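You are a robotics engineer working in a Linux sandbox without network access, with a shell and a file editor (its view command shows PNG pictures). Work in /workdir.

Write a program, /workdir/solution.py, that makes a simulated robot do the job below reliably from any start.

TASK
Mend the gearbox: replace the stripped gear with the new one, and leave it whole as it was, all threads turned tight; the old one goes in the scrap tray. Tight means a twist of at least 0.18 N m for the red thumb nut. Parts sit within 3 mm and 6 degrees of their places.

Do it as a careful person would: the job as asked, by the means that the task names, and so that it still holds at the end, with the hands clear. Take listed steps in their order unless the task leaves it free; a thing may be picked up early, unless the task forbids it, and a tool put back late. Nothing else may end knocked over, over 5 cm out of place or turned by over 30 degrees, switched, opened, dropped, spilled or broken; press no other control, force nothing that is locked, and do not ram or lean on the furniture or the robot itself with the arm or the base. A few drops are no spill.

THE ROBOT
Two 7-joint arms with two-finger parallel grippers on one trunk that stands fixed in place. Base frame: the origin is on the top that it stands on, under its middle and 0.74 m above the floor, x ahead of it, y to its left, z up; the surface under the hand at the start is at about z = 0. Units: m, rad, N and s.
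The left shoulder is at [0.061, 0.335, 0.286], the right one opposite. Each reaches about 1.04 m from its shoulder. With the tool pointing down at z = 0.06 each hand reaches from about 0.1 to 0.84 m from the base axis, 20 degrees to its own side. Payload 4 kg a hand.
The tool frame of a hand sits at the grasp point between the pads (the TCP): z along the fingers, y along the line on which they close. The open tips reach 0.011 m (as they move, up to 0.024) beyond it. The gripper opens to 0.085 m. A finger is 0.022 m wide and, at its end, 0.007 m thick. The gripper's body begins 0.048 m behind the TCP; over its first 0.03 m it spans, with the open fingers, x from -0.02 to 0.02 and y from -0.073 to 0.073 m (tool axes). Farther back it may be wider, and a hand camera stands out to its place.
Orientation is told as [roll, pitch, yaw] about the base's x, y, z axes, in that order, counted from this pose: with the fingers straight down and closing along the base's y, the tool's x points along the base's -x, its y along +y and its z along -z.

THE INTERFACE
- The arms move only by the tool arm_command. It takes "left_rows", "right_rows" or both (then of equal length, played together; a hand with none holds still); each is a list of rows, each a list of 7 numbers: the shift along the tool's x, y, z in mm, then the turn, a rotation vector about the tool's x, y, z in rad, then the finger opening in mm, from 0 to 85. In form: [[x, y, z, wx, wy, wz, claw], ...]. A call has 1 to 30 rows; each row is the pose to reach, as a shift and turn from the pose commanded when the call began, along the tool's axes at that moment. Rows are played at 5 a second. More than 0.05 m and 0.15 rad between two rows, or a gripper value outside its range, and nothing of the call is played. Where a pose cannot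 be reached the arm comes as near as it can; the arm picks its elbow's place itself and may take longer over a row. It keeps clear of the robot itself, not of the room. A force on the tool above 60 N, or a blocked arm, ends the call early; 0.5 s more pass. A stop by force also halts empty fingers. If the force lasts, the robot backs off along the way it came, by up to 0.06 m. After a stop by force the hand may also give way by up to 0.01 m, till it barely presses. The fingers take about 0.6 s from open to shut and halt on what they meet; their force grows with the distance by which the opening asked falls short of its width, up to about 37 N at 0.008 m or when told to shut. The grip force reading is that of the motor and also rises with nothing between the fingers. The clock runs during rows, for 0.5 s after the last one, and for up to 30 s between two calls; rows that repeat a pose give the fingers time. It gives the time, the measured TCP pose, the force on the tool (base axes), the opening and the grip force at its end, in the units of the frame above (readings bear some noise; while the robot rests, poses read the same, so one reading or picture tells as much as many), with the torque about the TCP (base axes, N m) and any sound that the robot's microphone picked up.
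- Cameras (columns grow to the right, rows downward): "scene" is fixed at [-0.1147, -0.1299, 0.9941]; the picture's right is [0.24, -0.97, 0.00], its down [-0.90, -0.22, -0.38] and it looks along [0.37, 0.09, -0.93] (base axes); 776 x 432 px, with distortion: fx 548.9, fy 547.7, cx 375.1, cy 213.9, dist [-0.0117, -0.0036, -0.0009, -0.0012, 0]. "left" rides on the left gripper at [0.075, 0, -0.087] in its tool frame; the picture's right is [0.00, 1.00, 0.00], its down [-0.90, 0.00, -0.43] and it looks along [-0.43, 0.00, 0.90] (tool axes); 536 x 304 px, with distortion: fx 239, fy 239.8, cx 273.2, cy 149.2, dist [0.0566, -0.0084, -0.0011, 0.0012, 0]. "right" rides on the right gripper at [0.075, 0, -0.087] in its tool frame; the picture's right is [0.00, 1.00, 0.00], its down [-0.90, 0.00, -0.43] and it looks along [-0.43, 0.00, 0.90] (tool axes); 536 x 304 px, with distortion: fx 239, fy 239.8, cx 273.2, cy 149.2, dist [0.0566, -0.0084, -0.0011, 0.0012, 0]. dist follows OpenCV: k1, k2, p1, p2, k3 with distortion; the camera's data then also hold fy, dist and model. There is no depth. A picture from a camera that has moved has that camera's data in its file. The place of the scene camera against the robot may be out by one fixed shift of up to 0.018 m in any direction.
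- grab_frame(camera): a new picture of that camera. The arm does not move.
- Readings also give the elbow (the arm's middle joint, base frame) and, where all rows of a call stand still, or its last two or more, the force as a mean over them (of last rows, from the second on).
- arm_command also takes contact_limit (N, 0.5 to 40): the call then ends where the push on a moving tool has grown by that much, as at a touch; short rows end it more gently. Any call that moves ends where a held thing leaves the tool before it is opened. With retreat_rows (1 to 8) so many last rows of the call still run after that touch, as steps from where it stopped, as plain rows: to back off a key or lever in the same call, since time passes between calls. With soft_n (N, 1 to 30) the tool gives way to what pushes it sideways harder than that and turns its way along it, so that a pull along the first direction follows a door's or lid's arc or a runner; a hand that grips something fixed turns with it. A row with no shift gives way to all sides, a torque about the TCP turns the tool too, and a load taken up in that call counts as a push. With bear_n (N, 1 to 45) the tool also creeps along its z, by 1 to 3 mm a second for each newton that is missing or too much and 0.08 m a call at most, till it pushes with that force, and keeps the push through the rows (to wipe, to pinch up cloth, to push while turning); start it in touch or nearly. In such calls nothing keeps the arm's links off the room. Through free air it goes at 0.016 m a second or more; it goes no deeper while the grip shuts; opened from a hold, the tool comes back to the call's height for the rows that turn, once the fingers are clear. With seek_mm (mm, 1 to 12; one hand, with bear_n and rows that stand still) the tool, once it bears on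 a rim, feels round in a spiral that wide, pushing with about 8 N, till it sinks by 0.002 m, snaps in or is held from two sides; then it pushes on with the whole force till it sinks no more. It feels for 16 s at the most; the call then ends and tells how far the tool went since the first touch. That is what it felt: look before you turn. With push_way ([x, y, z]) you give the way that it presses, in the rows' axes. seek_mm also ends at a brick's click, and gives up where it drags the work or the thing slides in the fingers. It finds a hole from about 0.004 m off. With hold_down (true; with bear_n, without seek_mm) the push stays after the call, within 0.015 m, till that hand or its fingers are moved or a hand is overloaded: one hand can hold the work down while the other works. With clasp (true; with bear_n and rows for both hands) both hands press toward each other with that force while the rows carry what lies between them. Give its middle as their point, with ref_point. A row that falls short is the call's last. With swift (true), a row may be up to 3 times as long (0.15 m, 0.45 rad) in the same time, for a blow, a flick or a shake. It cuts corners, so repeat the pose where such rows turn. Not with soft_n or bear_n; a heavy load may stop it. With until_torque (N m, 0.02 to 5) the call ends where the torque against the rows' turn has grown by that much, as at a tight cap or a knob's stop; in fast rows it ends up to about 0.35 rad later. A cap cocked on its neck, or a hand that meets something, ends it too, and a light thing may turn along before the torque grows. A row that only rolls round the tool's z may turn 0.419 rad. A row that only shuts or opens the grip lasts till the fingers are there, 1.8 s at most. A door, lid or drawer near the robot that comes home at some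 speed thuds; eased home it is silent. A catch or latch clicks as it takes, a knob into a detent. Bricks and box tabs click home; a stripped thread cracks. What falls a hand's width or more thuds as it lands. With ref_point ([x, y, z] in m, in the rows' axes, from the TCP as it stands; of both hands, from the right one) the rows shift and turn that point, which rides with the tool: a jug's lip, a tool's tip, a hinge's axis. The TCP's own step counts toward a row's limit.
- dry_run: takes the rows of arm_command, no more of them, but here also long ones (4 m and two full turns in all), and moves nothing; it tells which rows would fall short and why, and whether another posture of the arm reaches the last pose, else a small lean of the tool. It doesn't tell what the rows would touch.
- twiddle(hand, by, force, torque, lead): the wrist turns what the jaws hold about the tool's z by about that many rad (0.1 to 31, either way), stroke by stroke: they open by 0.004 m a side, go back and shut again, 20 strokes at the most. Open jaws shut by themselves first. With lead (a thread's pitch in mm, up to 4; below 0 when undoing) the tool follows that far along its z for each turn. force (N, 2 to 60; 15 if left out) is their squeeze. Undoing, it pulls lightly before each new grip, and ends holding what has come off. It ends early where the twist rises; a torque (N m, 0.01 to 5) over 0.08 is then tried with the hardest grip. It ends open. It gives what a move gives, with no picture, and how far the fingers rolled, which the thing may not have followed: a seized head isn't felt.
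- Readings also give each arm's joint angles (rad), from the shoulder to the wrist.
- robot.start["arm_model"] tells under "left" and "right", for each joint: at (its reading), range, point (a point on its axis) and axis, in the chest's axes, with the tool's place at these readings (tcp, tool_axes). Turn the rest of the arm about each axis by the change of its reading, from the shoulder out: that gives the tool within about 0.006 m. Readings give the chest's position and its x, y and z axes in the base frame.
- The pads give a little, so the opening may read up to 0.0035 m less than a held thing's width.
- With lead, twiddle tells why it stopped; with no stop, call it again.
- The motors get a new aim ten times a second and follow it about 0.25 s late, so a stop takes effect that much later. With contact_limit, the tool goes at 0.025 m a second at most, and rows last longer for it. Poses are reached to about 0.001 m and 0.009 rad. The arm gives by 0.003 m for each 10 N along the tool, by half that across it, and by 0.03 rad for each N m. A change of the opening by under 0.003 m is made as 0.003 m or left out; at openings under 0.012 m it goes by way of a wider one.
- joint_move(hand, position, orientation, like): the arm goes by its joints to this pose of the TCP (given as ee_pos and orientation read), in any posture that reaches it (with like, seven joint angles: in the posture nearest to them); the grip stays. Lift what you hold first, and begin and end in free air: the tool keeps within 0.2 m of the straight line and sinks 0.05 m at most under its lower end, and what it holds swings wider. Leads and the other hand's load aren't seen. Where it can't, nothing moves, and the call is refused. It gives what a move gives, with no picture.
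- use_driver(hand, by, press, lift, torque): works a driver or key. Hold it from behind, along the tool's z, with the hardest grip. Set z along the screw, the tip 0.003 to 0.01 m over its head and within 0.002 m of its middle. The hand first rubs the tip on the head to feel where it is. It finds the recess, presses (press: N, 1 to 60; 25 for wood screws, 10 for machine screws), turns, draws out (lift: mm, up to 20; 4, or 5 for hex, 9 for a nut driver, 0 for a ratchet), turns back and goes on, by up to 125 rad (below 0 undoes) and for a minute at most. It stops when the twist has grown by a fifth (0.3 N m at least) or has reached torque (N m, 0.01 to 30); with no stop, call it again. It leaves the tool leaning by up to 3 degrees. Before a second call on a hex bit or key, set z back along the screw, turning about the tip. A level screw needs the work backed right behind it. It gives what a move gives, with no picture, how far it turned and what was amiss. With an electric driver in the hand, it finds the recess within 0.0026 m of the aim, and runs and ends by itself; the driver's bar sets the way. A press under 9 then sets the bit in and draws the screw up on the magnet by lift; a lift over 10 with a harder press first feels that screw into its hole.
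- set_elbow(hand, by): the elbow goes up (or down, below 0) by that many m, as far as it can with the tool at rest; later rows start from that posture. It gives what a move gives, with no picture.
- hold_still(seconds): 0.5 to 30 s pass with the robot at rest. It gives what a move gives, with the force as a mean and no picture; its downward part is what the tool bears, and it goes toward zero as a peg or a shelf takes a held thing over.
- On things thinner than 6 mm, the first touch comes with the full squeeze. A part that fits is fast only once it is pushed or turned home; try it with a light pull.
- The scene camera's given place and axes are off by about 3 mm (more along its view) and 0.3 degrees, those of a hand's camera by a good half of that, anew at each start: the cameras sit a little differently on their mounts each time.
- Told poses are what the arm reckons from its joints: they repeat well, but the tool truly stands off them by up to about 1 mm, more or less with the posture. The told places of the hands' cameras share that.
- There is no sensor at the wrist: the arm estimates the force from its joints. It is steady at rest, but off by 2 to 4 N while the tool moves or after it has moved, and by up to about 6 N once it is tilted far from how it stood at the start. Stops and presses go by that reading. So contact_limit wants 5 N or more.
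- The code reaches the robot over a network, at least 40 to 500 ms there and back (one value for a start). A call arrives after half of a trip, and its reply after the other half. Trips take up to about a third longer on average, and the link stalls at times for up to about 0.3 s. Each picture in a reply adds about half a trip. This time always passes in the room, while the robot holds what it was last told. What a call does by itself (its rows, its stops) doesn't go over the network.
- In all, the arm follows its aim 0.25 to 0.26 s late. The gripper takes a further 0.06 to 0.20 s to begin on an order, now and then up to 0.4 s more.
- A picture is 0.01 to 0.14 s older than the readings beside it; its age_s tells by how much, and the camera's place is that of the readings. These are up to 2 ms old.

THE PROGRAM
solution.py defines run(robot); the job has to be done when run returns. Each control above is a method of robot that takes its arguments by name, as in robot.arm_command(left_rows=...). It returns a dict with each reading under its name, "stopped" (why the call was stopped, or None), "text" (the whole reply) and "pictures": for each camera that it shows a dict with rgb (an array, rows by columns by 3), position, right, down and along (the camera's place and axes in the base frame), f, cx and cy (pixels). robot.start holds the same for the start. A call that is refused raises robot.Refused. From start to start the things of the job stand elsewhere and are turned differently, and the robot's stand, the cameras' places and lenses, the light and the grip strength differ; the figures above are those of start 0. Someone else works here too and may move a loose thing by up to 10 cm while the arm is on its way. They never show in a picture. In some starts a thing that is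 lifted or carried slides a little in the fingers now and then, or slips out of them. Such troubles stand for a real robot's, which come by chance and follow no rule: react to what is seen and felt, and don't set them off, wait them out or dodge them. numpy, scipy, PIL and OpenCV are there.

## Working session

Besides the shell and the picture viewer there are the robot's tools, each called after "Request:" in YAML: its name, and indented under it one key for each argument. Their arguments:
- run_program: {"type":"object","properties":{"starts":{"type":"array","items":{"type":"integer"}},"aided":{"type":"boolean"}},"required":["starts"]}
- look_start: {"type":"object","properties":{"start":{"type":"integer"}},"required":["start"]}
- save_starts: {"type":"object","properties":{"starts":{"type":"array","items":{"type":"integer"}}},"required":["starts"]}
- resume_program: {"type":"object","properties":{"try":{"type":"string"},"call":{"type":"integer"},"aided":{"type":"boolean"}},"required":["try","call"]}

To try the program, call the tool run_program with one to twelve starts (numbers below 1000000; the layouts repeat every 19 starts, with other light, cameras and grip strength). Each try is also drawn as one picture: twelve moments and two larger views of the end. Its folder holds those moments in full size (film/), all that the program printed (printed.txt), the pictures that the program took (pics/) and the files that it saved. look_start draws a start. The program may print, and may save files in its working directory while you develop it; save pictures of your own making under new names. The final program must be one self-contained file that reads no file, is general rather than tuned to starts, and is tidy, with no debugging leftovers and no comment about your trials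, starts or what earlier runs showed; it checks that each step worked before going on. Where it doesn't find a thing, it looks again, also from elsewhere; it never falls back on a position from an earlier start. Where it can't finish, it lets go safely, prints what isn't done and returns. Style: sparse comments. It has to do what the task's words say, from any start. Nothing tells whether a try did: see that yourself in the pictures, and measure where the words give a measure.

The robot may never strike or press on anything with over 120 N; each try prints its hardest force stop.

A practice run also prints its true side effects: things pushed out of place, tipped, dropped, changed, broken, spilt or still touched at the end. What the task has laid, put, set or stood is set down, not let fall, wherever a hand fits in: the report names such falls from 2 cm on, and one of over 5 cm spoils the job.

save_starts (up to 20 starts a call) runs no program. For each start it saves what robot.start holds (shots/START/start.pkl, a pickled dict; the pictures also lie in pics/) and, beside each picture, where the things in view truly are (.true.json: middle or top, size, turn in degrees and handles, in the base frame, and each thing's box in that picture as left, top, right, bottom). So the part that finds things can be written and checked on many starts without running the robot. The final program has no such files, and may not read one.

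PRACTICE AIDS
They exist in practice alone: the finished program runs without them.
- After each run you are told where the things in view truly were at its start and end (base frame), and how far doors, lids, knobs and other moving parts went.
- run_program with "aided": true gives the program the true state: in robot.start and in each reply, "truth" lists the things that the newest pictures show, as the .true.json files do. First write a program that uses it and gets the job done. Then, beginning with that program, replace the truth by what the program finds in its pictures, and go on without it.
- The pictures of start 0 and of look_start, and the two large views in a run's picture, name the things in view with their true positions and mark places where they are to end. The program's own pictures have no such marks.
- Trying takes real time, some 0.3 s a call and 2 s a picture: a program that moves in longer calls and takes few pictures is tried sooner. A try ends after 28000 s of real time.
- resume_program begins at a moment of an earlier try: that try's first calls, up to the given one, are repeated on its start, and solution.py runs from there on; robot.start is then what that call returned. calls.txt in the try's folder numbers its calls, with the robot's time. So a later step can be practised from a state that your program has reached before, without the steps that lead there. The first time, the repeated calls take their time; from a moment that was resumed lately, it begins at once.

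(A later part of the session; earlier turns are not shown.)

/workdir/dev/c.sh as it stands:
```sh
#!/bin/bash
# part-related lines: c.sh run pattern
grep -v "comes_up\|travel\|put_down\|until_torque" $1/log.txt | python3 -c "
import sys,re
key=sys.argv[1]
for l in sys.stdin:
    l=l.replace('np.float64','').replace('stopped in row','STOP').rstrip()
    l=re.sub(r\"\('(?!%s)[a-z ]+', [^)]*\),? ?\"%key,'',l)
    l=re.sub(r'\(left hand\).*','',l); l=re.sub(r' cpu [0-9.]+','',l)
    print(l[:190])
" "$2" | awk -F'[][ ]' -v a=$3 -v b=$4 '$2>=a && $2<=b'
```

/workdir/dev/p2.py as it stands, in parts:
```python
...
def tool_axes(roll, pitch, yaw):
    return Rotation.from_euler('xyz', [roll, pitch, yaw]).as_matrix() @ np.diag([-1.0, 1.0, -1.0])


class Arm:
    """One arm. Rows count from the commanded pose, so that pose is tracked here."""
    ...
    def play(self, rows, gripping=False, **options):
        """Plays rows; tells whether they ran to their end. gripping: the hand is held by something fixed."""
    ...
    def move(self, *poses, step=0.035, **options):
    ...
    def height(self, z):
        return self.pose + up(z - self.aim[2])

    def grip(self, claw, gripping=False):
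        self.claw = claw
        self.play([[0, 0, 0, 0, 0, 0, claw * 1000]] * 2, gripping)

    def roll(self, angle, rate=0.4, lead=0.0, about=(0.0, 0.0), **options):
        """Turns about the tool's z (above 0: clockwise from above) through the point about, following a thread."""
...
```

```bash
cd /workdir && for s in 13 10; do grep "tighten" runs/021_start$s/log.txt | cut -c1-70; done; cat > dev/m1.py <<'E'
def run(robot):
    arm = Arm(robot, 'left'); arm.yaw = 2.8; arm.claw = 0.038
    last = {}
    f = robot.arm_command
    def nuts(): return sorted([(t['centre'], t['yaw']) for t in robot.grab_frame(camera='left')['truth'] if 'nut' in t['name']], key=lambda t: -t[0][1])
    def step(a):
        d = robot.arm_command(left_rows=[[0, 0, 0, 0, 0, a, arm.claw * 1000]]); return d['left_ft_torque'][2]
    arm.play([[0, 0, 0, 0, 0, 0, 38]]); arm.move(arm.height(0.11))
    for k, y in enumerate((-0.027, -0.163)):
        arm.move(np.array([0.19, y, 2.0, 0.11, 0])); arm.move(np.array([0.19, y, 2.0, 0.095, 0])); n0 = nuts()[k]
        arm.move(np.array([0.19, y, 2.0, 0.0708, 0]), step=0.005)
        base = [step(0.006) for i in range(24)]; step(-0.144); arm.grip(0, True)
        out = []
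        for j in range(3):
            t = [step(0.006) for i in range(12)]; out.append((round(np.mean(t) - np.mean(base), 2), nuts()[k][1]))
        print(k, n0, 'base %.2f sd %.2f' % (np.mean(base), np.std(base)), out)
        arm.yaw -= 0.216; arm.axes = tool_axes(0, 0, arm.yaw); arm.grip(0.038); arm.move(arm.height(0.11))
E
cat dev/p1.py dev/p2.py dev/m1.py > solution.py; tail -5 runs/021_start13/calls.txt; tail -5 runs/021_start10/calls.txt
```

```text
[316 593] tighten first nut [ 0.19   -0.0271] 2.4063980844437 -> None 
[405 774] tighten second nut [ 0.1904 -0.1628] 2.3993862668752595 -> N
[333 615] tighten first nut [ 0.1895 -0.0269] 2.401778517793173 -> Non
[426 808] tighten second nut [ 0.1895 -0.1626] 2.4026004804565257 -> N
404 773.8 s grab_frame
405 774.0 s grab_frame
406 775.2 s arm_command
407 778.0 s arm_command
408 780.5 s arm_command
425 808.1 s grab_frame
426 808.2 s grab_frame
427 809.4 s arm_command
428 812.1 s arm_command
429 815.2 s arm_command
```

Request:
resume_program:
  try: "021_start13"
  call: 405
  aided: true

```text
start 13: the program ran to its end; ended at 896 s after 144 calls; force stops 0; side effects: none; picture: runs/022_start13/film.png
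truly, at the start (base frame, m): steel pinion middle [0.19, -0.057, 0.024], turned -77.0 degrees; drive gear middle [0.19, -0.122, 0.024], turned -84.0 degrees; new gear middle [0.265, 0.064, 0.01], turned 101.0 degrees; gearbox cover middle [0.19, -0.095, 0.028], turned -90.0 degrees; red thumb nut middle [0.19, -0.027, 0.05], turned -90.0 degrees; red thumb nut middle [0.19, -0.163, 0.05], turned -90.0 degrees; stripped gear middle [0.19, -0.084, 0.024], turned -90.0 degrees; scrap tray top [0.207, -0.293, 0.004], turned -29.0 degrees; leaflet middle [0.524, -0.705, 0.133], turned -90.0 degrees; red card box lid flap middle [0.362, -0.705, 0.002], turned to 0.0 degrees (shut 90.0, open 0.0); red card box left lid wing middle [0.292, -0.608, 0.002], turned to 0.0 degrees (shut 90.0, open 0.0); leaflet middle [0.451, -0.179, 0.133], turned -103.0 degrees; red card box lid middle [0.29, -0.705, 0.002], turned to -0.0 degrees (shut 90.0, open 0.0); red card box left back ear middle [0.212, -0.598, 0.002], turned to 0.0 degrees (shut 90.0, open 0.0); gear pack middle [0.207, -0.49, 0.01], turned 7.0 degrees; red card box right lid wing middle [0.292, -0.802, 0.002], turned to 0.0 degrees (shut 90.0, open 0.0)
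truly, at the end (base frame, m): steel pinion middle [0.19, -0.057, 0.024], turned -88.0 degrees; drive gear middle [0.19, -0.122, 0.024], turned -91.0 degrees; new gear middle [0.19, -0.085, 0.024], turned 68.0 degrees; gearbox cover middle [0.191, -0.096, 0.027], turned -90.0 degrees; red thumb nut middle [0.19, -0.163, 0.05], turned -82.0 degrees; stripped gear middle [0.207, -0.295, 0.014], turned -77.0 degrees; scrap tray top [0.207, -0.293, 0.004], turned -29.0 degrees; scrap tray middle [0.207, -0.293, 0.011], turned -29.0 degrees; leaflet middle [0.451, -0.179, 0.133], turned -103.0 degrees; gear pack middle [0.207, -0.49, 0.01], turned 7.0 degrees; motor pack middle [0.112, -0.49, 0.012], turned -6.0 degrees; red card box back wall middle [0.213, -0.705, 0.002], turned to -0.0 degrees (shut 90.0, open 0.0); red card box lid middle [0.29, -0.705, 0.002], turned to -0.0 degrees (shut 90.0, open 0.0); red card box middle [0.131, -0.705, 0.002], turned -90.0 degrees; red card box left back ear middle [0.212, -0.598, 0.002], turned to 0.0 degrees (shut 90.0, open 0.0); red card box right back ear middle [0.212, -0.812, 0.002], turned to 0.0 degrees (shut 90.0, open 0.0)
truly, parts that move: red card box lid flap turns from 90 (shut) to 0 (open) degrees: 0 at the start, 0 to 0 on the way, 0 at the end; red card box left lid wing turns from 90 (shut) to 0 (open) degrees: 0 at the start, 0 to 0 on the way, 0 at the end; red card box lid turns from 90 (shut) to 0 (open) degrees: -0 at the start, -0 to -0 on the way, -0 at the end; red card box left back ear turns from 90 (shut) to 0 (open) degrees: 0 at the start, 0 to 0 on the way, 0 at the end; red card box right lid wing turns from 90 (shut) to 0 (open) degrees: 0 at the start, 0 to 0 on the way, 0 at the end; red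 card box back wall turns from 90 (shut) to 0 (open) degrees: -0 at the start, -0 to -0 on the way, -0 at the end; red card box right side turns from 90 (shut) to 0 (open) degrees: 0 at the start, 0 to 0 on the way, 0 at the end; red card box left front ear turns from 90 (shut) to 0 (open) degrees: -0 at the start, -0 to -0 on the way, -0 at the end
0 ([0.19, -0.027, 0.051], -46.0) base -0.02 sd 0.04 [(np.float64(0.09), -51.0), (np.float64(0.16), -56.0), (np.float64(0.26), -60.0)]
1 ([0.19, -0.163, 0.05], -77.0) base 0.03 sd 0.06 [(np.float64(0.25), -79.0), (np.float64(0.23), -81.0), (np.float64(0.23), -82.0)]
```

```bash
cd /workdir; cat > dev/m1.py <<'E'
def run(robot):
    arm = Arm(robot, 'left'); arm.yaw = 2.8; arm.claw = 0.038
    def nuts(): return sorted([(t['centre'], t['yaw']) for t in robot.grab_frame(camera='left')['truth'] if 'nut' in t['name'] and t['centre'][2] > 0.04], key=lambda t: -t[0][1])
    def step(a):
        d = robot.arm_command(left_rows=[[0, 0, 0, 0, 0, a, arm.claw * 1000]]); return d['left_ft_torque'][2], d['left_gripper_width']
    arm.play([[0, 0, 0, 0, 0, 0, 38]]); arm.move(arm.height(0.11))
    k, y = 0, -0.027
    arm.move(np.array([0.19, y, 2.0, 0.11, 0])); arm.move(np.array([0.19, y, 2.0, 0.095, 0])); n0 = nuts()[k]
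    arm.move(np.array([0.19, y, 2.0, 0.0708, 0]), step=0.005)
    base = [step(0.01)[0] for i in range(30)]; print(np.round(base, 2).tolist()); step(-0.3); arm.grip(0, True)
    print(n0)
    for j in range(16):
        t = np.array([step(0.012) for i in range(6)]); print(t[:, 0].tolist(), round(t[:, 0].mean(), 2), round(t[:, 1].mean() * 1000, 1), nuts()[k][1])
E
cat dev/p1.py dev/p2.py dev/m1.py > solution.py; dev/c.sh runs/021_start13 none 290 316 | tail -3; grep until_torque runs/021_start13/log.txt | sed -n 9,14p | cut -c1-150
```

```text
[315 593] let_go [(0.19004107789774874), (-0.027065631517377856), 0] 0.043 -> None []
[316 593] tighten first nut [ 0.19   -0.0271] 2.4063980844437 -> None []
[292 543]   cmd {'until_torque': 0.35} [0.19, -0.0269, 0.0721] 0.206 f [-2.2, -0.4, -0.3] tz -0.09 w 0.0257 
[296 552]   cmd {'until_torque': 0.35} [0.1899, -0.0269, 0.0719] 0.211 f [-0.2, 0.8, 1.1] tz -0.1 w 0.026 
[300 564]   cmd {'until_torque': 0.35} [0.1898, -0.027, 0.0708] 0.408 f [2.4, -1.1, 1.6] tz -0.04 w 0.0257 
[304 579]   cmd {'until_torque': 0.35} [0.19, -0.0267, 0.0708] 0.771 f [-0.4, 1.4, 0.1] tz -0.27 w 0.026 stopped in row 26 (left hand): the torque gre
[308 586]   cmd {'until_torque': 0.35} [0.19, -0.027, 0.0705] 3.114 f [-0.8, 1.2, -2.0] tz -0.21 w 0.0251 stopped in row 4 (left hand): the torque gre
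[312 590]   cmd {'until_torque': 0.35} [0.1907, -0.0271, 0.0708] 3.122 f [0.8, 1.2, 0.6] tz 0.02 w 0.0251 stopped in row 4 (left hand): the torque gre
```

Request:
resume_program:
  try: "021_start13"
  call: 316
  aided: true

```text
start 13: the program ran to its end; ended at 711 s after 150 calls; force stops 0; side effects: gearbox nut is still touched; picture: runs/023_start13/film.png
truly, at the start (base frame, m): steel pinion middle [0.19, -0.057, 0.024], turned -77.0 degrees; drive gear middle [0.19, -0.122, 0.024], turned -84.0 degrees; new gear middle [0.265, 0.064, 0.01], turned 101.0 degrees; gearbox cover middle [0.19, -0.095, 0.028], turned -90.0 degrees; red thumb nut middle [0.19, -0.027, 0.05], turned -90.0 degrees; red thumb nut middle [0.19, -0.163, 0.05], turned -90.0 degrees; stripped gear middle [0.19, -0.084, 0.024], turned -90.0 degrees; scrap tray top [0.207, -0.293, 0.004], turned -29.0 degrees; leaflet middle [0.524, -0.705, 0.133], turned -90.0 degrees; red card box lid flap middle [0.362, -0.705, 0.002], turned to 0.0 degrees (shut 90.0, open 0.0); red card box left lid wing middle [0.292, -0.608, 0.002], turned to 0.0 degrees (shut 90.0, open 0.0); leaflet middle [0.451, -0.179, 0.133], turned -103.0 degrees; red card box lid middle [0.29, -0.705, 0.002], turned to -0.0 degrees (shut 90.0, open 0.0); red card box left back ear middle [0.212, -0.598, 0.002], turned to 0.0 degrees (shut 90.0, open 0.0); gear pack middle [0.207, -0.49, 0.01], turned 7.0 degrees; red card box right lid wing middle [0.292, -0.802, 0.002], turned to 0.0 degrees (shut 90.0, open 0.0)
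truly, at the end (base frame, m): steel pinion middle [0.19, -0.057, 0.024], turned -88.0 degrees; drive gear middle [0.19, -0.122, 0.024], turned -91.0 degrees; new gear middle [0.19, -0.085, 0.024], turned 68.0 degrees; gearbox cover middle [0.19, -0.096, 0.028], turned -90.0 degrees; red thumb nut middle [0.19, -0.027, 0.051], turned -70.0 degrees; red thumb nut middle [0.1, -0.146, 0.008], turned -105.0 degrees; stripped gear middle [0.207, -0.295, 0.014], turned -77.0 degrees; scrap tray top [0.207, -0.293, 0.004], turned -29.0 degrees; scrap tray middle [0.207, -0.293, 0.011], turned -29.0 degrees; leaflet middle [0.451, -0.179, 0.133], turned -103.0 degrees; red card box back wall middle [0.213, -0.705, 0.002], turned to -0.0 degrees (shut 90.0, open 0.0); red card box lid middle [0.29, -0.705, 0.002], turned to -0.0 degrees (shut 90.0, open 0.0); red card box middle [0.131, -0.705, 0.002], turned -90.0 degrees; red card box left back ear middle [0.212, -0.598, 0.002], turned to 0.0 degrees (shut 90.0, open 0.0); red card box right back ear middle [0.212, -0.812, 0.002], turned to 0.0 degrees (shut 90.0, open 0.0); red card box left lid wing middle [0.292, -0.608, 0.002], turned to 0.0 degrees (shut 90.0, open 0.0)
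truly, parts that move: red card box lid flap turns from 90 (shut) to 0 (open) degrees: 0 at the start, 0 to 0 on the way, 0 at the end; red card box left lid wing turns from 90 (shut) to 0 (open) degrees: 0 at the start, 0 to 0 on the way, 0 at the end; red card box lid turns from 90 (shut) to 0 (open) degrees: -0 at the start, -0 to -0 on the way, -0 at the end; red card box left back ear turns from 90 (shut) to 0 (open) degrees: 0 at the start, 0 to 0 on the way, 0 at the end; red card box right lid wing turns from 90 (shut) to 0 (open) degrees: 0 at the start, 0 to 0 on the way, 0 at the end; red card box back wall turns from 90 (shut) to 0 (open) degrees: -0 at the start, -0 to -0 on the way, -0 at the end; red card box right side turns from 90 (shut) to 0 (open) degrees: 0 at the start, 0 to 0 on the way, 0 at the end; red card box left front ear turns from 90 (shut) to 0 (open) degrees: -0 at the start, -0 to -0 on the way, -0 at the end
[0.04, 0.04, 0.04, -0.02, -0.04, 0.0, -0.02, -0.04, 0.02, -0.05, -0.05, -0.04, -0.06, -0.01, 0.13, 0.08, 0.0, -0.08, -0.13, -0.06, -0.04, 0.01, -0.04, -0.04, -0.06, -0.15, -0.14, -0.1, -0.06, -0.08]
([0.19, -0.027, 0.051], -46.0)
[-0.06, -0.12, -0.18, 0.08, 0.21, 0.27] 0.03 25.7 -50.0
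[0.23, 0.22, 0.06, 0.05, -0.02, 0.1] 0.11 25.7 -53.0
[0.27, 0.32, 0.11, 0.14, -0.02, 0.15] 0.16 25.7 -57.0
[0.35, 0.15, 0.3, 0.29, 0.39, 0.15] 0.27 25.7 -59.0
[-0.06, 0.11, 0.14, 0.24, 0.22, 0.34] 0.16 25.8 -60.0
[0.34, 0.24, 0.04, 0.12, 0.02, 0.27] 0.17 26.0 -61.0
[0.14, 0.18, 0.23, 0.11, 0.14, 0.21] 0.17 26.0 -62.0
[0.16, 0.19, 0.07, 0.17, 0.08, -0.02] 0.11 26.0 -62.0
[0.13, 0.08, 0.24, 0.27, 0.17, 0.09] 0.16 25.7 -62.0
[0.18, 0.15, 0.25, 0.2, 0.12, 0.16] 0.18 25.3 -62.0
[0.2, 0.23, 0.19, 0.28, 0.3, 0.38] 0.26 25.1 -63.0
[0.35, 0.43, 0.45, 0.43, 0.51, 0.39] 0.43 25.3 -65.0
[0.4, 0.61, 0.5, 0.44, 0.49, 0.39] 0.47 25.7 -67.0
[0.45, 0.38, 0.45, 0.49, 0.42, 0.19] 0.4 25.7 -68.0
[0.24, 0.24, 0.25, 0.31, 0.24, 0.2] 0.25 26.0 -69.0
[0.12, 0.23, 0.2, 0.25, 0.22, 0.15] 0.19 26.0 -70.0
```

```bash
cd /workdir && cat > dev/m1.py <<'E'
def run(robot):
    arm = Arm(robot, 'left'); arm.yaw = 2.8; arm.claw = 0.038
    def nuts(): return sorted([(t['centre'], t['yaw']) for t in robot.grab_frame(camera='left')['truth'] if 'nut' in t['name'] and t['centre'][2] > 0.04], key=lambda t: -t[0][1])[0][1]
    R = {}
    class W:
        def arm_command(s, **k):
            R['d'] = d = robot.arm_command(**k)
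            if 'sound' in d['text'] or 'crack' in d['text']: print([l for l in d['text'].split('\n') if 'sound' in l or 'crack' in l])
            return d
    arm.robot = W()
    arm.play([[0, 0, 0, 0, 0, 0, 38]]); arm.move(arm.height(0.11))
    y = -0.027
    arm.move(np.array([0.19, y, 3.0, 0.11, 0])); arm.move(np.array([0.19, y, 3.0, 0.095, 0])); print('first', nuts())
    def stroke(a, rate, **k):
        arm.claw = 0.038; arm.roll(arm.yaw - 3.0 - 1e-3); arm.move(np.array([0.19, y, 3.0, 0.0708, 0]), step=0.005); arm.grip(0, True); a0 = nuts()
        ran = arm.roll(a, rate, gripping=True, **k); a1 = nuts(); g = R['d']['left_grip_force']; tz = R['d']['left_ft_torque'][2]; arm.grip(0.038)
        print(a, rate, k, ran, 'rolled %.2f' % (3.0 - arm.yaw), 'nut', a0, a1, nuts(), 'tz', tz, 'grip', g)
    stroke(1.2, 0.05)
    for i in range(3): stroke(2.8, 0.1, until_torque=0.3)
    stroke(1.2, 0.05); stroke(1.2, 0.05)
    for i in range(8): stroke(1.4, 0.05)
E
cat dev/p1.py dev/p2.py dev/m1.py > solution.py
```

```text
(no output)
```

Request:
resume_program:
  try: "021_start13"
  call: 316
  aided: true

```text
start 13: the program ran to its end; ended at 765 s after 117 calls; force stops 0; side effects: none; picture: runs/024_start13/film.png
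truly, at the start (base frame, m): steel pinion middle [0.19, -0.057, 0.024], turned -77.0 degrees; drive gear middle [0.19, -0.122, 0.024], turned -84.0 degrees; new gear middle [0.265, 0.064, 0.01], turned 101.0 degrees; gearbox cover middle [0.19, -0.095, 0.028], turned -90.0 degrees; red thumb nut middle [0.19, -0.027, 0.05], turned -90.0 degrees; red thumb nut middle [0.19, -0.163, 0.05], turned -90.0 degrees; stripped gear middle [0.19, -0.084, 0.024], turned -90.0 degrees; scrap tray top [0.207, -0.293, 0.004], turned -29.0 degrees; leaflet middle [0.524, -0.705, 0.133], turned -90.0 degrees; red card box lid flap middle [0.362, -0.705, 0.002], turned to 0.0 degrees (shut 90.0, open 0.0); red card box left lid wing middle [0.292, -0.608, 0.002], turned to 0.0 degrees (shut 90.0, open 0.0); leaflet middle [0.451, -0.179, 0.133], turned -103.0 degrees; red card box lid middle [0.29, -0.705, 0.002], turned to -0.0 degrees (shut 90.0, open 0.0); red card box left back ear middle [0.212, -0.598, 0.002], turned to 0.0 degrees (shut 90.0, open 0.0); gear pack middle [0.207, -0.49, 0.01], turned 7.0 degrees; red card box right lid wing middle [0.292, -0.802, 0.002], turned to 0.0 degrees (shut 90.0, open 0.0)
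truly, at the end (base frame, m): steel pinion middle [0.19, -0.057, 0.024], turned -88.0 degrees; drive gear middle [0.19, -0.122, 0.024], turned -91.0 degrees; new gear middle [0.19, -0.085, 0.024], turned 68.0 degrees; gearbox cover middle [0.19, -0.096, 0.028], turned -90.0 degrees; red thumb nut middle [0.19, -0.027, 0.051], turned -79.0 degrees; red thumb nut middle [0.1, -0.146, 0.008], turned -105.0 degrees; stripped gear middle [0.207, -0.295, 0.014], turned -77.0 degrees; scrap tray top [0.207, -0.293, 0.004], turned -29.0 degrees; scrap tray middle [0.207, -0.293, 0.011], turned -29.0 degrees; leaflet middle [0.451, -0.179, 0.133], turned -103.0 degrees; red card box back wall middle [0.213, -0.705, 0.002], turned to -0.0 degrees (shut 90.0, open 0.0); red card box lid middle [0.29, -0.705, 0.002], turned to -0.0 degrees (shut 90.0, open 0.0); red card box middle [0.131, -0.705, 0.002], turned -90.0 degrees; red card box left back ear middle [0.212, -0.598, 0.002], turned to 0.0 degrees (shut 90.0, open 0.0); red card box right back ear middle [0.212, -0.812, 0.002], turned to 0.0 degrees (shut 90.0, open 0.0); red card box left lid wing middle [0.292, -0.608, 0.002], turned to 0.0 degrees (shut 90.0, open 0.0)
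truly, parts that move: red card box lid flap turns from 90 (shut) to 0 (open) degrees: 0 at the start, 0 to 0 on the way, 0 at the end; red card box left lid wing turns from 90 (shut) to 0 (open) degrees: 0 at the start, 0 to 0 on the way, 0 at the end; red card box lid turns from 90 (shut) to 0 (open) degrees: -0 at the start, -0 to -0 on the way, -0 at the end; red card box left back ear turns from 90 (shut) to 0 (open) degrees: 0 at the start, 0 to 0 on the way, 0 at the end; red card box right lid wing turns from 90 (shut) to 0 (open) degrees: 0 at the start, 0 to 0 on the way, 0 at the end; red card box back wall turns from 90 (shut) to 0 (open) degrees: -0 at the start, -0 to -0 on the way, -0 at the end; red card box right back ear turns from 90 (shut) to 0 (open) degrees: 0 at the start, 0 to 0 on the way, 0 at the end
first -46.0
1.2 0.05 {} True rolled 1.20 nut -46.0 -64.0 -64.0 tz 0.07 grip 41.7
2.8 0.1 {'until_torque': 0.3} False rolled 0.19 nut -64.0 -64.0 -64.0 tz -0.18 grip 42.3
2.8 0.1 {'until_torque': 0.3} False rolled 0.22 nut -64.0 -64.0 -64.0 tz -0.25 grip 41.8
2.8 0.1 {'until_torque': 0.3} True rolled 2.80 nut -64.0 -66.0 -66.0 tz -0.07 grip 42.0
1.2 0.05 {} True rolled 1.20 nut -66.0 -68.0 -68.0 tz 0.04 grip 42.0
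1.2 0.05 {} True rolled 1.20 nut -68.0 -69.0 -69.0 tz -0.1 grip 40.9
1.4 0.05 {} True rolled 1.40 nut -69.0 -70.0 -70.0 tz 0.38 grip 41.9
1.4 0.05 {} True rolled 1.40 nut -70.0 -72.0 -72.0 tz 0.26 grip 41.7
1.4 0.05 {} True rolled 1.40 nut -72.0 -73.0 -73.0 tz 0.26 grip 41.2
1.4 0.05 {} True rolled 1.40 nut -73.0 -74.0 -74.0 tz 0.17 grip 42.0
1.4 0.05 {} True rolled 1.40 nut -74.0 -76.0 -75.0 tz 0.29 grip 42.0
1.4 0.05 {} True rolled 1.40 nut -75.0 -77.0 -77.0 tz 0.14 grip 41.6
1.4 0.05 {} True rolled 1.40 nut -77.0 -78.0 -78.0 tz 0.09 grip 41.8
1.4 0.05 {} True rolled 1.40 nut -78.0 -79.0 -79.0 tz 0.2 grip 42.3
```

```bash
cd /workdir && grep travel runs/021_start12/log.txt | awk -F'elbow' '{split($2,a,","); if (a[2]+0>0.29) print}' | cut -c1-120 | head -8; for d in runs/02[01]_*; do echo -n "$d: "; grep "free_place cover" $d/log.txt | head -2 | sed 's/.*-> //; s/cpu.*//' | tr '\n' ' '; grep travel $d/log.txt | awk -F'elbow' '{split($2,a,","); if (a[2]+0>m) m=a[2]+0} END{print m}'; done
```

```text
runs/020_start1: [0.25   0.065  2.3562]   [0.235  0.065  2.3562]   0.177
runs/020_start14: [0.22   0.08   2.3562]   [0.205 0.065 2.618]   0.1699
runs/020_start3: [ 0.205 -0.205  1.309]   [ 0.205 -0.205  1.309]   0.2
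runs/020_start5: [ 0.235  -0.145   1.5708]   [ 0.235  -0.1     1.5708]   0.199
runs/020_start7: [ 0.175  -0.205   2.8798]   [ 0.175  -0.205   2.8798]   0.2002
runs/020_start8: [0.22   0.095  1.8326]   [0.205  0.095  2.0944]   0.203
runs/021_start10: [0.25   0.08   1.8326]   [0.19   0.065  3.1416]   0.1888
runs/021_start11: [0.325 0.17  2.618]   [0.325 0.17  2.618]   0.284
runs/021_start12: [0.28   0.17   2.8798]   [0.28   0.17   3.1416]   0.199
runs/021_start13: [ 0.295  -0.085   1.8326]   [ 0.295  -0.085   1.8326]   0.181
runs/021_start15: [0.28   0.02   1.8326]   [0.265  0.035  2.0944]   0.1749
runs/021_start16: [0.265  0.05   2.0944]   [0.265  0.035  2.0944]   0.1792
runs/021_start17: [0.28   0.02   2.0944]   [ 0.28   -0.01    1.8326]   0.1751
runs/021_start18: [ 0.265 -0.19   1.309]   [ 0.265 -0.175  1.309]   0.219
runs/021_start2: [0.28   0.02   1.8326]   [0.28   0.005  1.8326]   0.1809
runs/021_start4: [ 0.295  -0.055   1.8326]   [ 0.295  -0.055   1.8326]   0.2181
runs/021_start6: [0.28   0.02   1.8326]   [0.28   0.02   1.8326]   0.205
runs/021_start9: [ 0.205 -0.205  1.309]   [ 0.205 -0.205  1.309]   0.2
```

View /workdir/runs/021_start12/film.png

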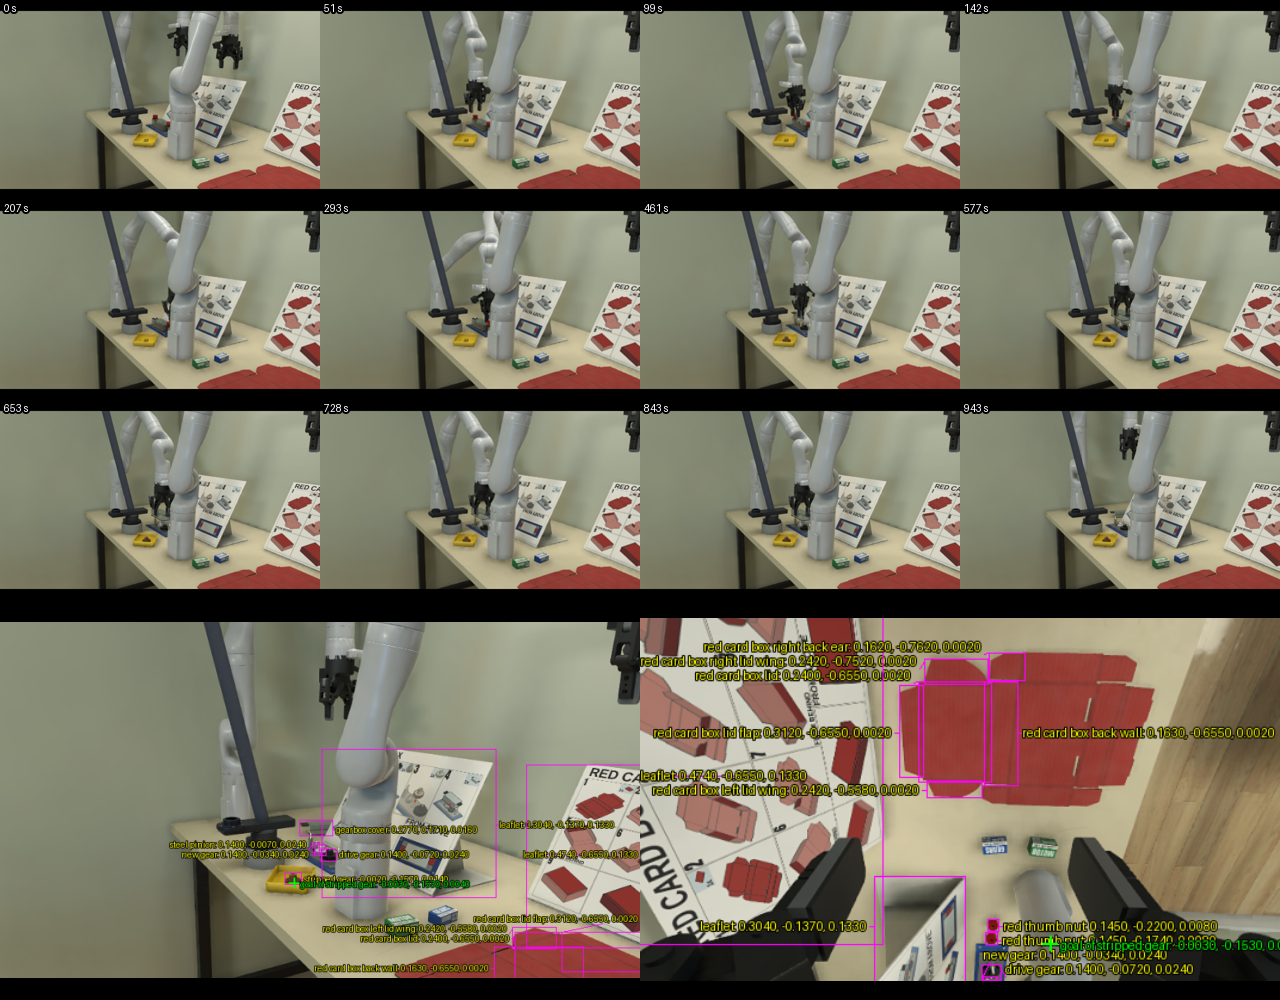

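```bash
cd /workdir; ls dev; cat dev/mk.sh; wc -l dev/p1.py dev/p2.py dev/p3.py dev/wrap.py; cat dev/p1.py
```

```text
base.py
c.sh
data.py
e1.py
e10.py
e11.py
e12.py
e2.py
e3.py
e4.py
e5.py
e6.py
e7.py
e8.py
e9.py
m1.py
meas.py
mk.sh
mont.py
p1.py
p2.py
p3.py
pic.py
prog.py
s.sh
stat.py
t1.py
t2.py
t3.py
t4.py
t5.py
t6.py
t7.py
tight.py
vis.py
wrap.py
#!/bin/bash
cd /workdir
cat dev/p1.py dev/p2.py dev/p3.py > dev/prog.py
if [ "$1" = final ]; then cp dev/prog.py solution.py; else cat dev/prog.py dev/wrap.py $1 > solution.py; fi
python3 -m py_compile solution.py && wc -l dev/prog.py
  273 dev/p1.py
  245 dev/p2.py
  551 dev/p3.py
   74 dev/wrap.py
 1143 total
"""Mends the gearbox: nuts and cover off, stripped gear to the tray, new gear in, cover and nuts on.

A flat pose is (x, y, yaw); a hand pose is (x, y, yaw, z, tilt), the tilt being about the line on
which the fingers close. Units: m, rad, N.
"""
import math
from functools import cached_property

import cv2
import numpy as np
from scipy.optimize import least_squares
from scipy.spatial.transform import Rotation

PI = math.pi

# Sizes of the parts.
STUD = 0.068            # from the middle of the gearbox to each stud
IDLER = 0.0105          # from the middle of the gearbox to the pin of the stripped gear
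NUT_SEAT, COVER_SEAT, GEAR_SEAT = 0.043, 0.012, 0.014
NUT_HEIGHT, COVER_HEIGHT, GEAR_HEIGHT = 0.015, 0.031, 0.020
PIN_TOP, TRAY_FLOOR = 0.0365, 0.004
LEAFLET_WIDTH, LEAFLET_HEIGHT, LEAFLET_LEAN, LEAFLET_DEPTH = 0.42, 0.265, 0.135, 0.195
PITCH, THREAD_TURNS = 0.001, 6

TIP = 0.024             # fingertips beyond the TCP
WRIST = 0.31            # wrist behind the TCP
SAG = 0.006             # allowance for a part sliding down in the fingers


class Mishap(Exception):
    """A step went wrong and can be tried again."""


class Trouble(Exception):
    """The job cannot go on."""


def heading(yaw):
    return np.array([math.cos(yaw), math.sin(yaw)])


def wrap(angle, period=2 * PI):
    return (angle + period / 2) % period - period / 2


def placed(points, poses):
    """Points (m, 3) of a thing at each of the flat poses (n, 3), as (n, m, 3)."""
    poses = np.atleast_2d(poses)
    cos, sin = np.cos(poses[:, 2:3]), np.sin(poses[:, 2:3])
    x = poses[:, 0:1] + cos * points[:, 0] - sin * points[:, 1]
    y = poses[:, 1:2] + sin * points[:, 0] + cos * points[:, 1]
    return np.stack([x, y, np.broadcast_to(points[:, 2], x.shape)], axis=-1)


def grid(*axes):
    return np.stack(np.meshgrid(*axes, indexing='ij'), axis=-1).reshape(-1, len(axes))


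def ramp(value, low, high):
    return np.clip((value - low) / (high - low), 0, 1)


# ---------------------------------------------------------------- seeing

class View:
    """A picture, its camera (corrected by the mount's error) and maps of what its pixels are like."""

    def __init__(self, picture, mount=np.zeros(6), tint=None):
        self.picture, self.tint = picture, tint
        told = np.array([picture['right'], picture['down'], picture['along']])
        self.axes = Rotation.from_rotvec(mount[3:]).as_matrix() @ told
        self.eye = np.array(picture['position']) + mount[:3] @ told

    def project(self, points):
        p = self.picture
        k1, k2, p1, p2, k3 = p['dist']
        local = ((points - self.eye) @ self.axes.T).astype(np.float32)
        depth = np.maximum(local[..., 2], 0.005)
        x, y = np.clip(local[..., 0] / depth, -1.4, 1.4), np.clip(local[..., 1] / depth, -1, 1)
        r2 = x * x + y * y
        gain = 1 + r2 * (k1 + r2 * (k2 + r2 * k3))
        u = x * gain + 2 * p1 * x * y + p2 * (r2 + 2 * x * x)
        v = y * gain + 2 * p2 * x * y + p1 * (r2 + 2 * y * y)
        return (u * p['f'] + p['cx']).astype(np.float32), (v * p['fy'] + p['cy']).astype(np.float32)

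    def sample(self, feature, points):
        """The feature at points (n, m, 3); NaN outside the picture."""
        return cv2.remap(getattr(self, feature), *self.project(points), cv2.INTER_LINEAR,
                         borderMode=cv2.BORDER_CONSTANT, borderValue=(math.nan,) * 4)

    @cached_property
    def rgb(self):
        return cv2.GaussianBlur(self.picture['rgb'].astype(np.float32), (0, 0), 0.7) + 8

    @cached_property
    def light(self):
        return np.log(self.rgb.mean(axis=2))

    @cached_property
    def dark(self):
        return -self.light

    @cached_property
    def hue(self):
        """Log ratios of red to green and of blue to green, less those of the table if known."""
        ratios = np.log(self.rgb[..., [0, 2]] / self.rgb[..., 1:2])
        return ratios if self.tint is None else (ratios - self.tint).astype(np.float32)

    @cached_property
    def cool(self):
        return cv2.GaussianBlur(self.hue[..., 1] - self.hue[..., 0], (0, 0), 1.0)

    @cached_property
    def red(self):
        excess = (self.rgb[..., 0] - 1.35 * self.rgb[..., 1]) / (0.6 * math.exp(np.median(self.light)))
        return np.sqrt(np.clip(excess, 0, 1.5))

    @cached_property
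    def brown(self):
        return ramp(self.hue[..., 0], 0.08, 0.3) * (1 - ramp(self.hue[..., 0], 0.7, 0.9))

    @cached_property
    def blue(self):
        return ramp(self.cool, 0.25, 0.65)

    @cached_property
    def yellow(self):
        return ramp(-self.hue[..., 1], 0.2, 0.55) * (1 - ramp(self.hue[..., 0], 0.25, 0.4))

    @cached_property
    def pale(self):
        bright = ramp(self.light - np.median(self.light), -0.9, -0.6)
        return (ramp(self.cool, 0.02, 0.17) * (1 - ramp(self.cool, 0.3, 0.45)) * bright).astype(np.float32)

    @cached_property
    def table(self):
        return 1 - ramp(np.linalg.norm(cv2.GaussianBlur(self.hue, (0, 0), 1.2), axis=2), 0.05, 0.12)


def circle(radius, z, x=0.0, count=20):
    """An outline: its points and their outward normals."""
    turn = np.linspace(0, 2 * PI, count, endpoint=False)
    normals = np.stack([np.cos(turn), np.sin(turn), 0 * turn], axis=1)
    return normals * radius + [x, 0, z], normals


def line(start, end, normal, count):
    return np.linspace(start, end, count), np.tile(np.array(normal, float), (count, 1))


def joined(*outlines):
    return tuple(np.concatenate(part) for part in zip(*outlines))


def rectangle(length, width, z, x=0.0, count=6):
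    a, b = length / 2, width / 2
    return joined(*[line([x - 0.85 * a, s * b, z], [x + 0.85 * a, s * b, z], [0, s, 0], count) for s in (-1, 1)],
                  *[line([x + s * a, -0.85 * b, z], [x + s * a, 0.85 * b, z], [s, 0, 0], count) for s in (-1, 1)])


def edge(feature, weight, outline):
    """A cue: more of the feature inside the outline than outside it."""
    return feature, weight, *outline


def patch(feature, weight, outline):
    """A cue: the feature at the points themselves."""
    return feature, weight, outline[0], None


def nut_shape(z):
    return [edge('red', 1.6, joined(circle(0.0129, z + NUT_HEIGHT, count=28), circle(0.0129, z, count=28))),
            edge('red', -1.0, circle(0.0034, z + NUT_HEIGHT, count=16))]


def gear_shape(z):
    return [edge('pale', 0.6, circle(0.016, z + 0.007)), patch('pale', 0.3, circle(0.011, z + 0.008)),
            patch('table', 0.3, circle(0.028, 0, count=12)), edge('dark', 0.8, circle(0.003, z + GEAR_HEIGHT, count=12))]


def bore_shape(z):
    return [edge('dark', 1.5, circle(0.003, z + GEAR_HEIGHT, count=16))]


def old_gear_shape(z):
    return [edge('brown', 0.6, circle(0.0165, z + 0.007)), patch('brown', 0.6, circle(0.0115, z + 0.008)),
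            edge('dark', 0.5, circle(0.003, z + GEAR_HEIGHT, count=12))]


def cover_shape(z):
    top = z + COVER_HEIGHT
    ears = [joined(line([s * 0.079, -0.009, top], [s * 0.079, 0.009, top], [s, 0, 0], 6),
                   *[line([s * 0.061, t * 0.013, top], [s * 0.076, t * 0.013, top], [0, t, 0], 5) for t in (-1, 1)])
            for s in (-1, 1)]
    holes = joined(*[circle(0.0038, top, s * STUD, 12) for s in (-1, 1)])
    sides = joined(*[line([-0.05, s * 0.0275, top], [0.05, s * 0.0275, top], [0, s, 0], 10) for s in (-1, 1)])
    return [edge('dark', 1.2, joined(*ears)), edge('dark', -0.6, holes), edge('table', -0.5, sides)]


def box_shape():
    nuts = joined(*[circle(0.009, NUT_SEAT + NUT_HEIGHT, s * STUD, 8) for s in (-1, 1)])
    return [patch('red', 0.5, nuts), edge('blue', 0.6, rectangle(0.194, 0.078, 0.003))]


def tray_shape():
    return [edge('yellow', 0.6, rectangle(0.11, 0.09, 0.022, count=8)),
            patch('yellow', -0.8, rectangle(0.128, 0.108, 0.016)),
            patch('yellow', 0.5, rectangle(0.08, 0.06, 0.016, count=3))]


def leaflet_shape():
    """The leaning board; its pose is the middle of its foot, with x pointing to its back."""
    half = LEAFLET_WIDTH / 2
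    foot = line([0, -half, 0], [0, half, 0], [-1, 0, 0], 20)
    sides = joined(*[line([0, s * half, 0], [0.7 * LEAFLET_LEAN, s * half, 0.7 * LEAFLET_HEIGHT], [0, s, 0], 10)
                     for s in (-1, 1)])
    face = joined(*[line([k * LEAFLET_LEAN, -0.9 * half, k * LEAFLET_HEIGHT],
                         [k * LEAFLET_LEAN, 0.9 * half, k * LEAFLET_HEIGHT], [0, 0, 0], 8) for k in (0.1, 0.4)])
    return [edge('table', -1.0, joined(foot, sides)), edge('pale', 1.0, joined(foot, sides)), patch('pale', 0.4, face)]


def likeness(view, shape, poses, step):
    """How well the shape shows at each pose, with edges taken as blurred by about step."""
    blur = max(step, 1.2 * np.linalg.norm(view.eye - [*poses[:, :2].mean(axis=0), shape[0][2][0, 2]]) / view.picture['f'])
    total = 0.0
    for feature, weight, points, normals in shape:
        if normals is None:
            value = view.sample(feature, placed(points, poses))
        else:
            value = (view.sample(feature, placed(points - blur * normals, poses))
                     - view.sample(feature, placed(points + blur * normals, poses)))
        total = total + weight * np.clip(np.nan_to_num(value), -1, 1).mean(axis=1)
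    return total


def fit(views, shape, guess, span, turn=0.0, step=0.002, grain=0.0001, allowed=None):
    """Coarse to fine search within span and turn of the guess. Gives the pose and its best view's score."""
    lever = max(np.linalg.norm(cue[2][:, :2], axis=1).max() for cue in shape)
    pose, reach = np.array(guess, float), np.array([*np.broadcast_to(span, 2), turn])
    while True:
        steps = np.array([step, step, step / lever])
        poses = pose + grid(*[np.arange(-n, n + 1) for n in np.ceil(reach / steps - 1e-6)]) * steps
        scores = np.concatenate([[likeness(view, shape, part, step) for view in views]
                                 for part in np.array_split(poses, len(poses) // 5000 + 1)], axis=1)
        best = np.argmax((scores * abs(scores)).sum(axis=0) - (0 if allowed is None else 100 * ~allowed(poses)))
        pose = poses[best]
        if step <= grain:
            return pose, scores[:, best].max()
        reach = np.minimum(reach, 1.5 * steps)
        step /= 3


def table_tint(views, outline, pose):
    hues = np.concatenate([View(view.picture).sample('hue', placed(outline[0], pose))[0] for view in views])
    return np.nanmedian(hues, axis=0)


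def calibrate(sightings, places):
    """Solves for the mount's error and the nuts' places from sightings (picture, nut number, place seen)."""
    top = NUT_SEAT + NUT_HEIGHT

    def misfit(unknown):
        mount, nuts = unknown[:6], unknown[6:].reshape(2, 2)
        pixels = [np.subtract(View(picture, mount).project(np.array([*nuts[k], top])),
                              View(picture).project(np.array([*seen, top]))) for picture, k, seen in sightings]
        return np.concatenate([np.ravel(pixels) / 0.3, mount[:3] / 0.002, mount[3:] / 0.003,
                               [(np.linalg.norm(nuts[0] - nuts[1]) - 2 * STUD) / 0.0005]])

    def slope(unknown):
        return np.stack([(misfit(unknown + d) - misfit(unknown - d)) / 4e-4 for d in 2e-4 * np.eye(10)], axis=1)

    result = least_squares(misfit, np.concatenate([np.zeros(6), np.ravel(places)]), slope, loss='soft_l1', max_nfev=30)
    return result.x[:6], result.x[6:].reshape(2, 2)
```

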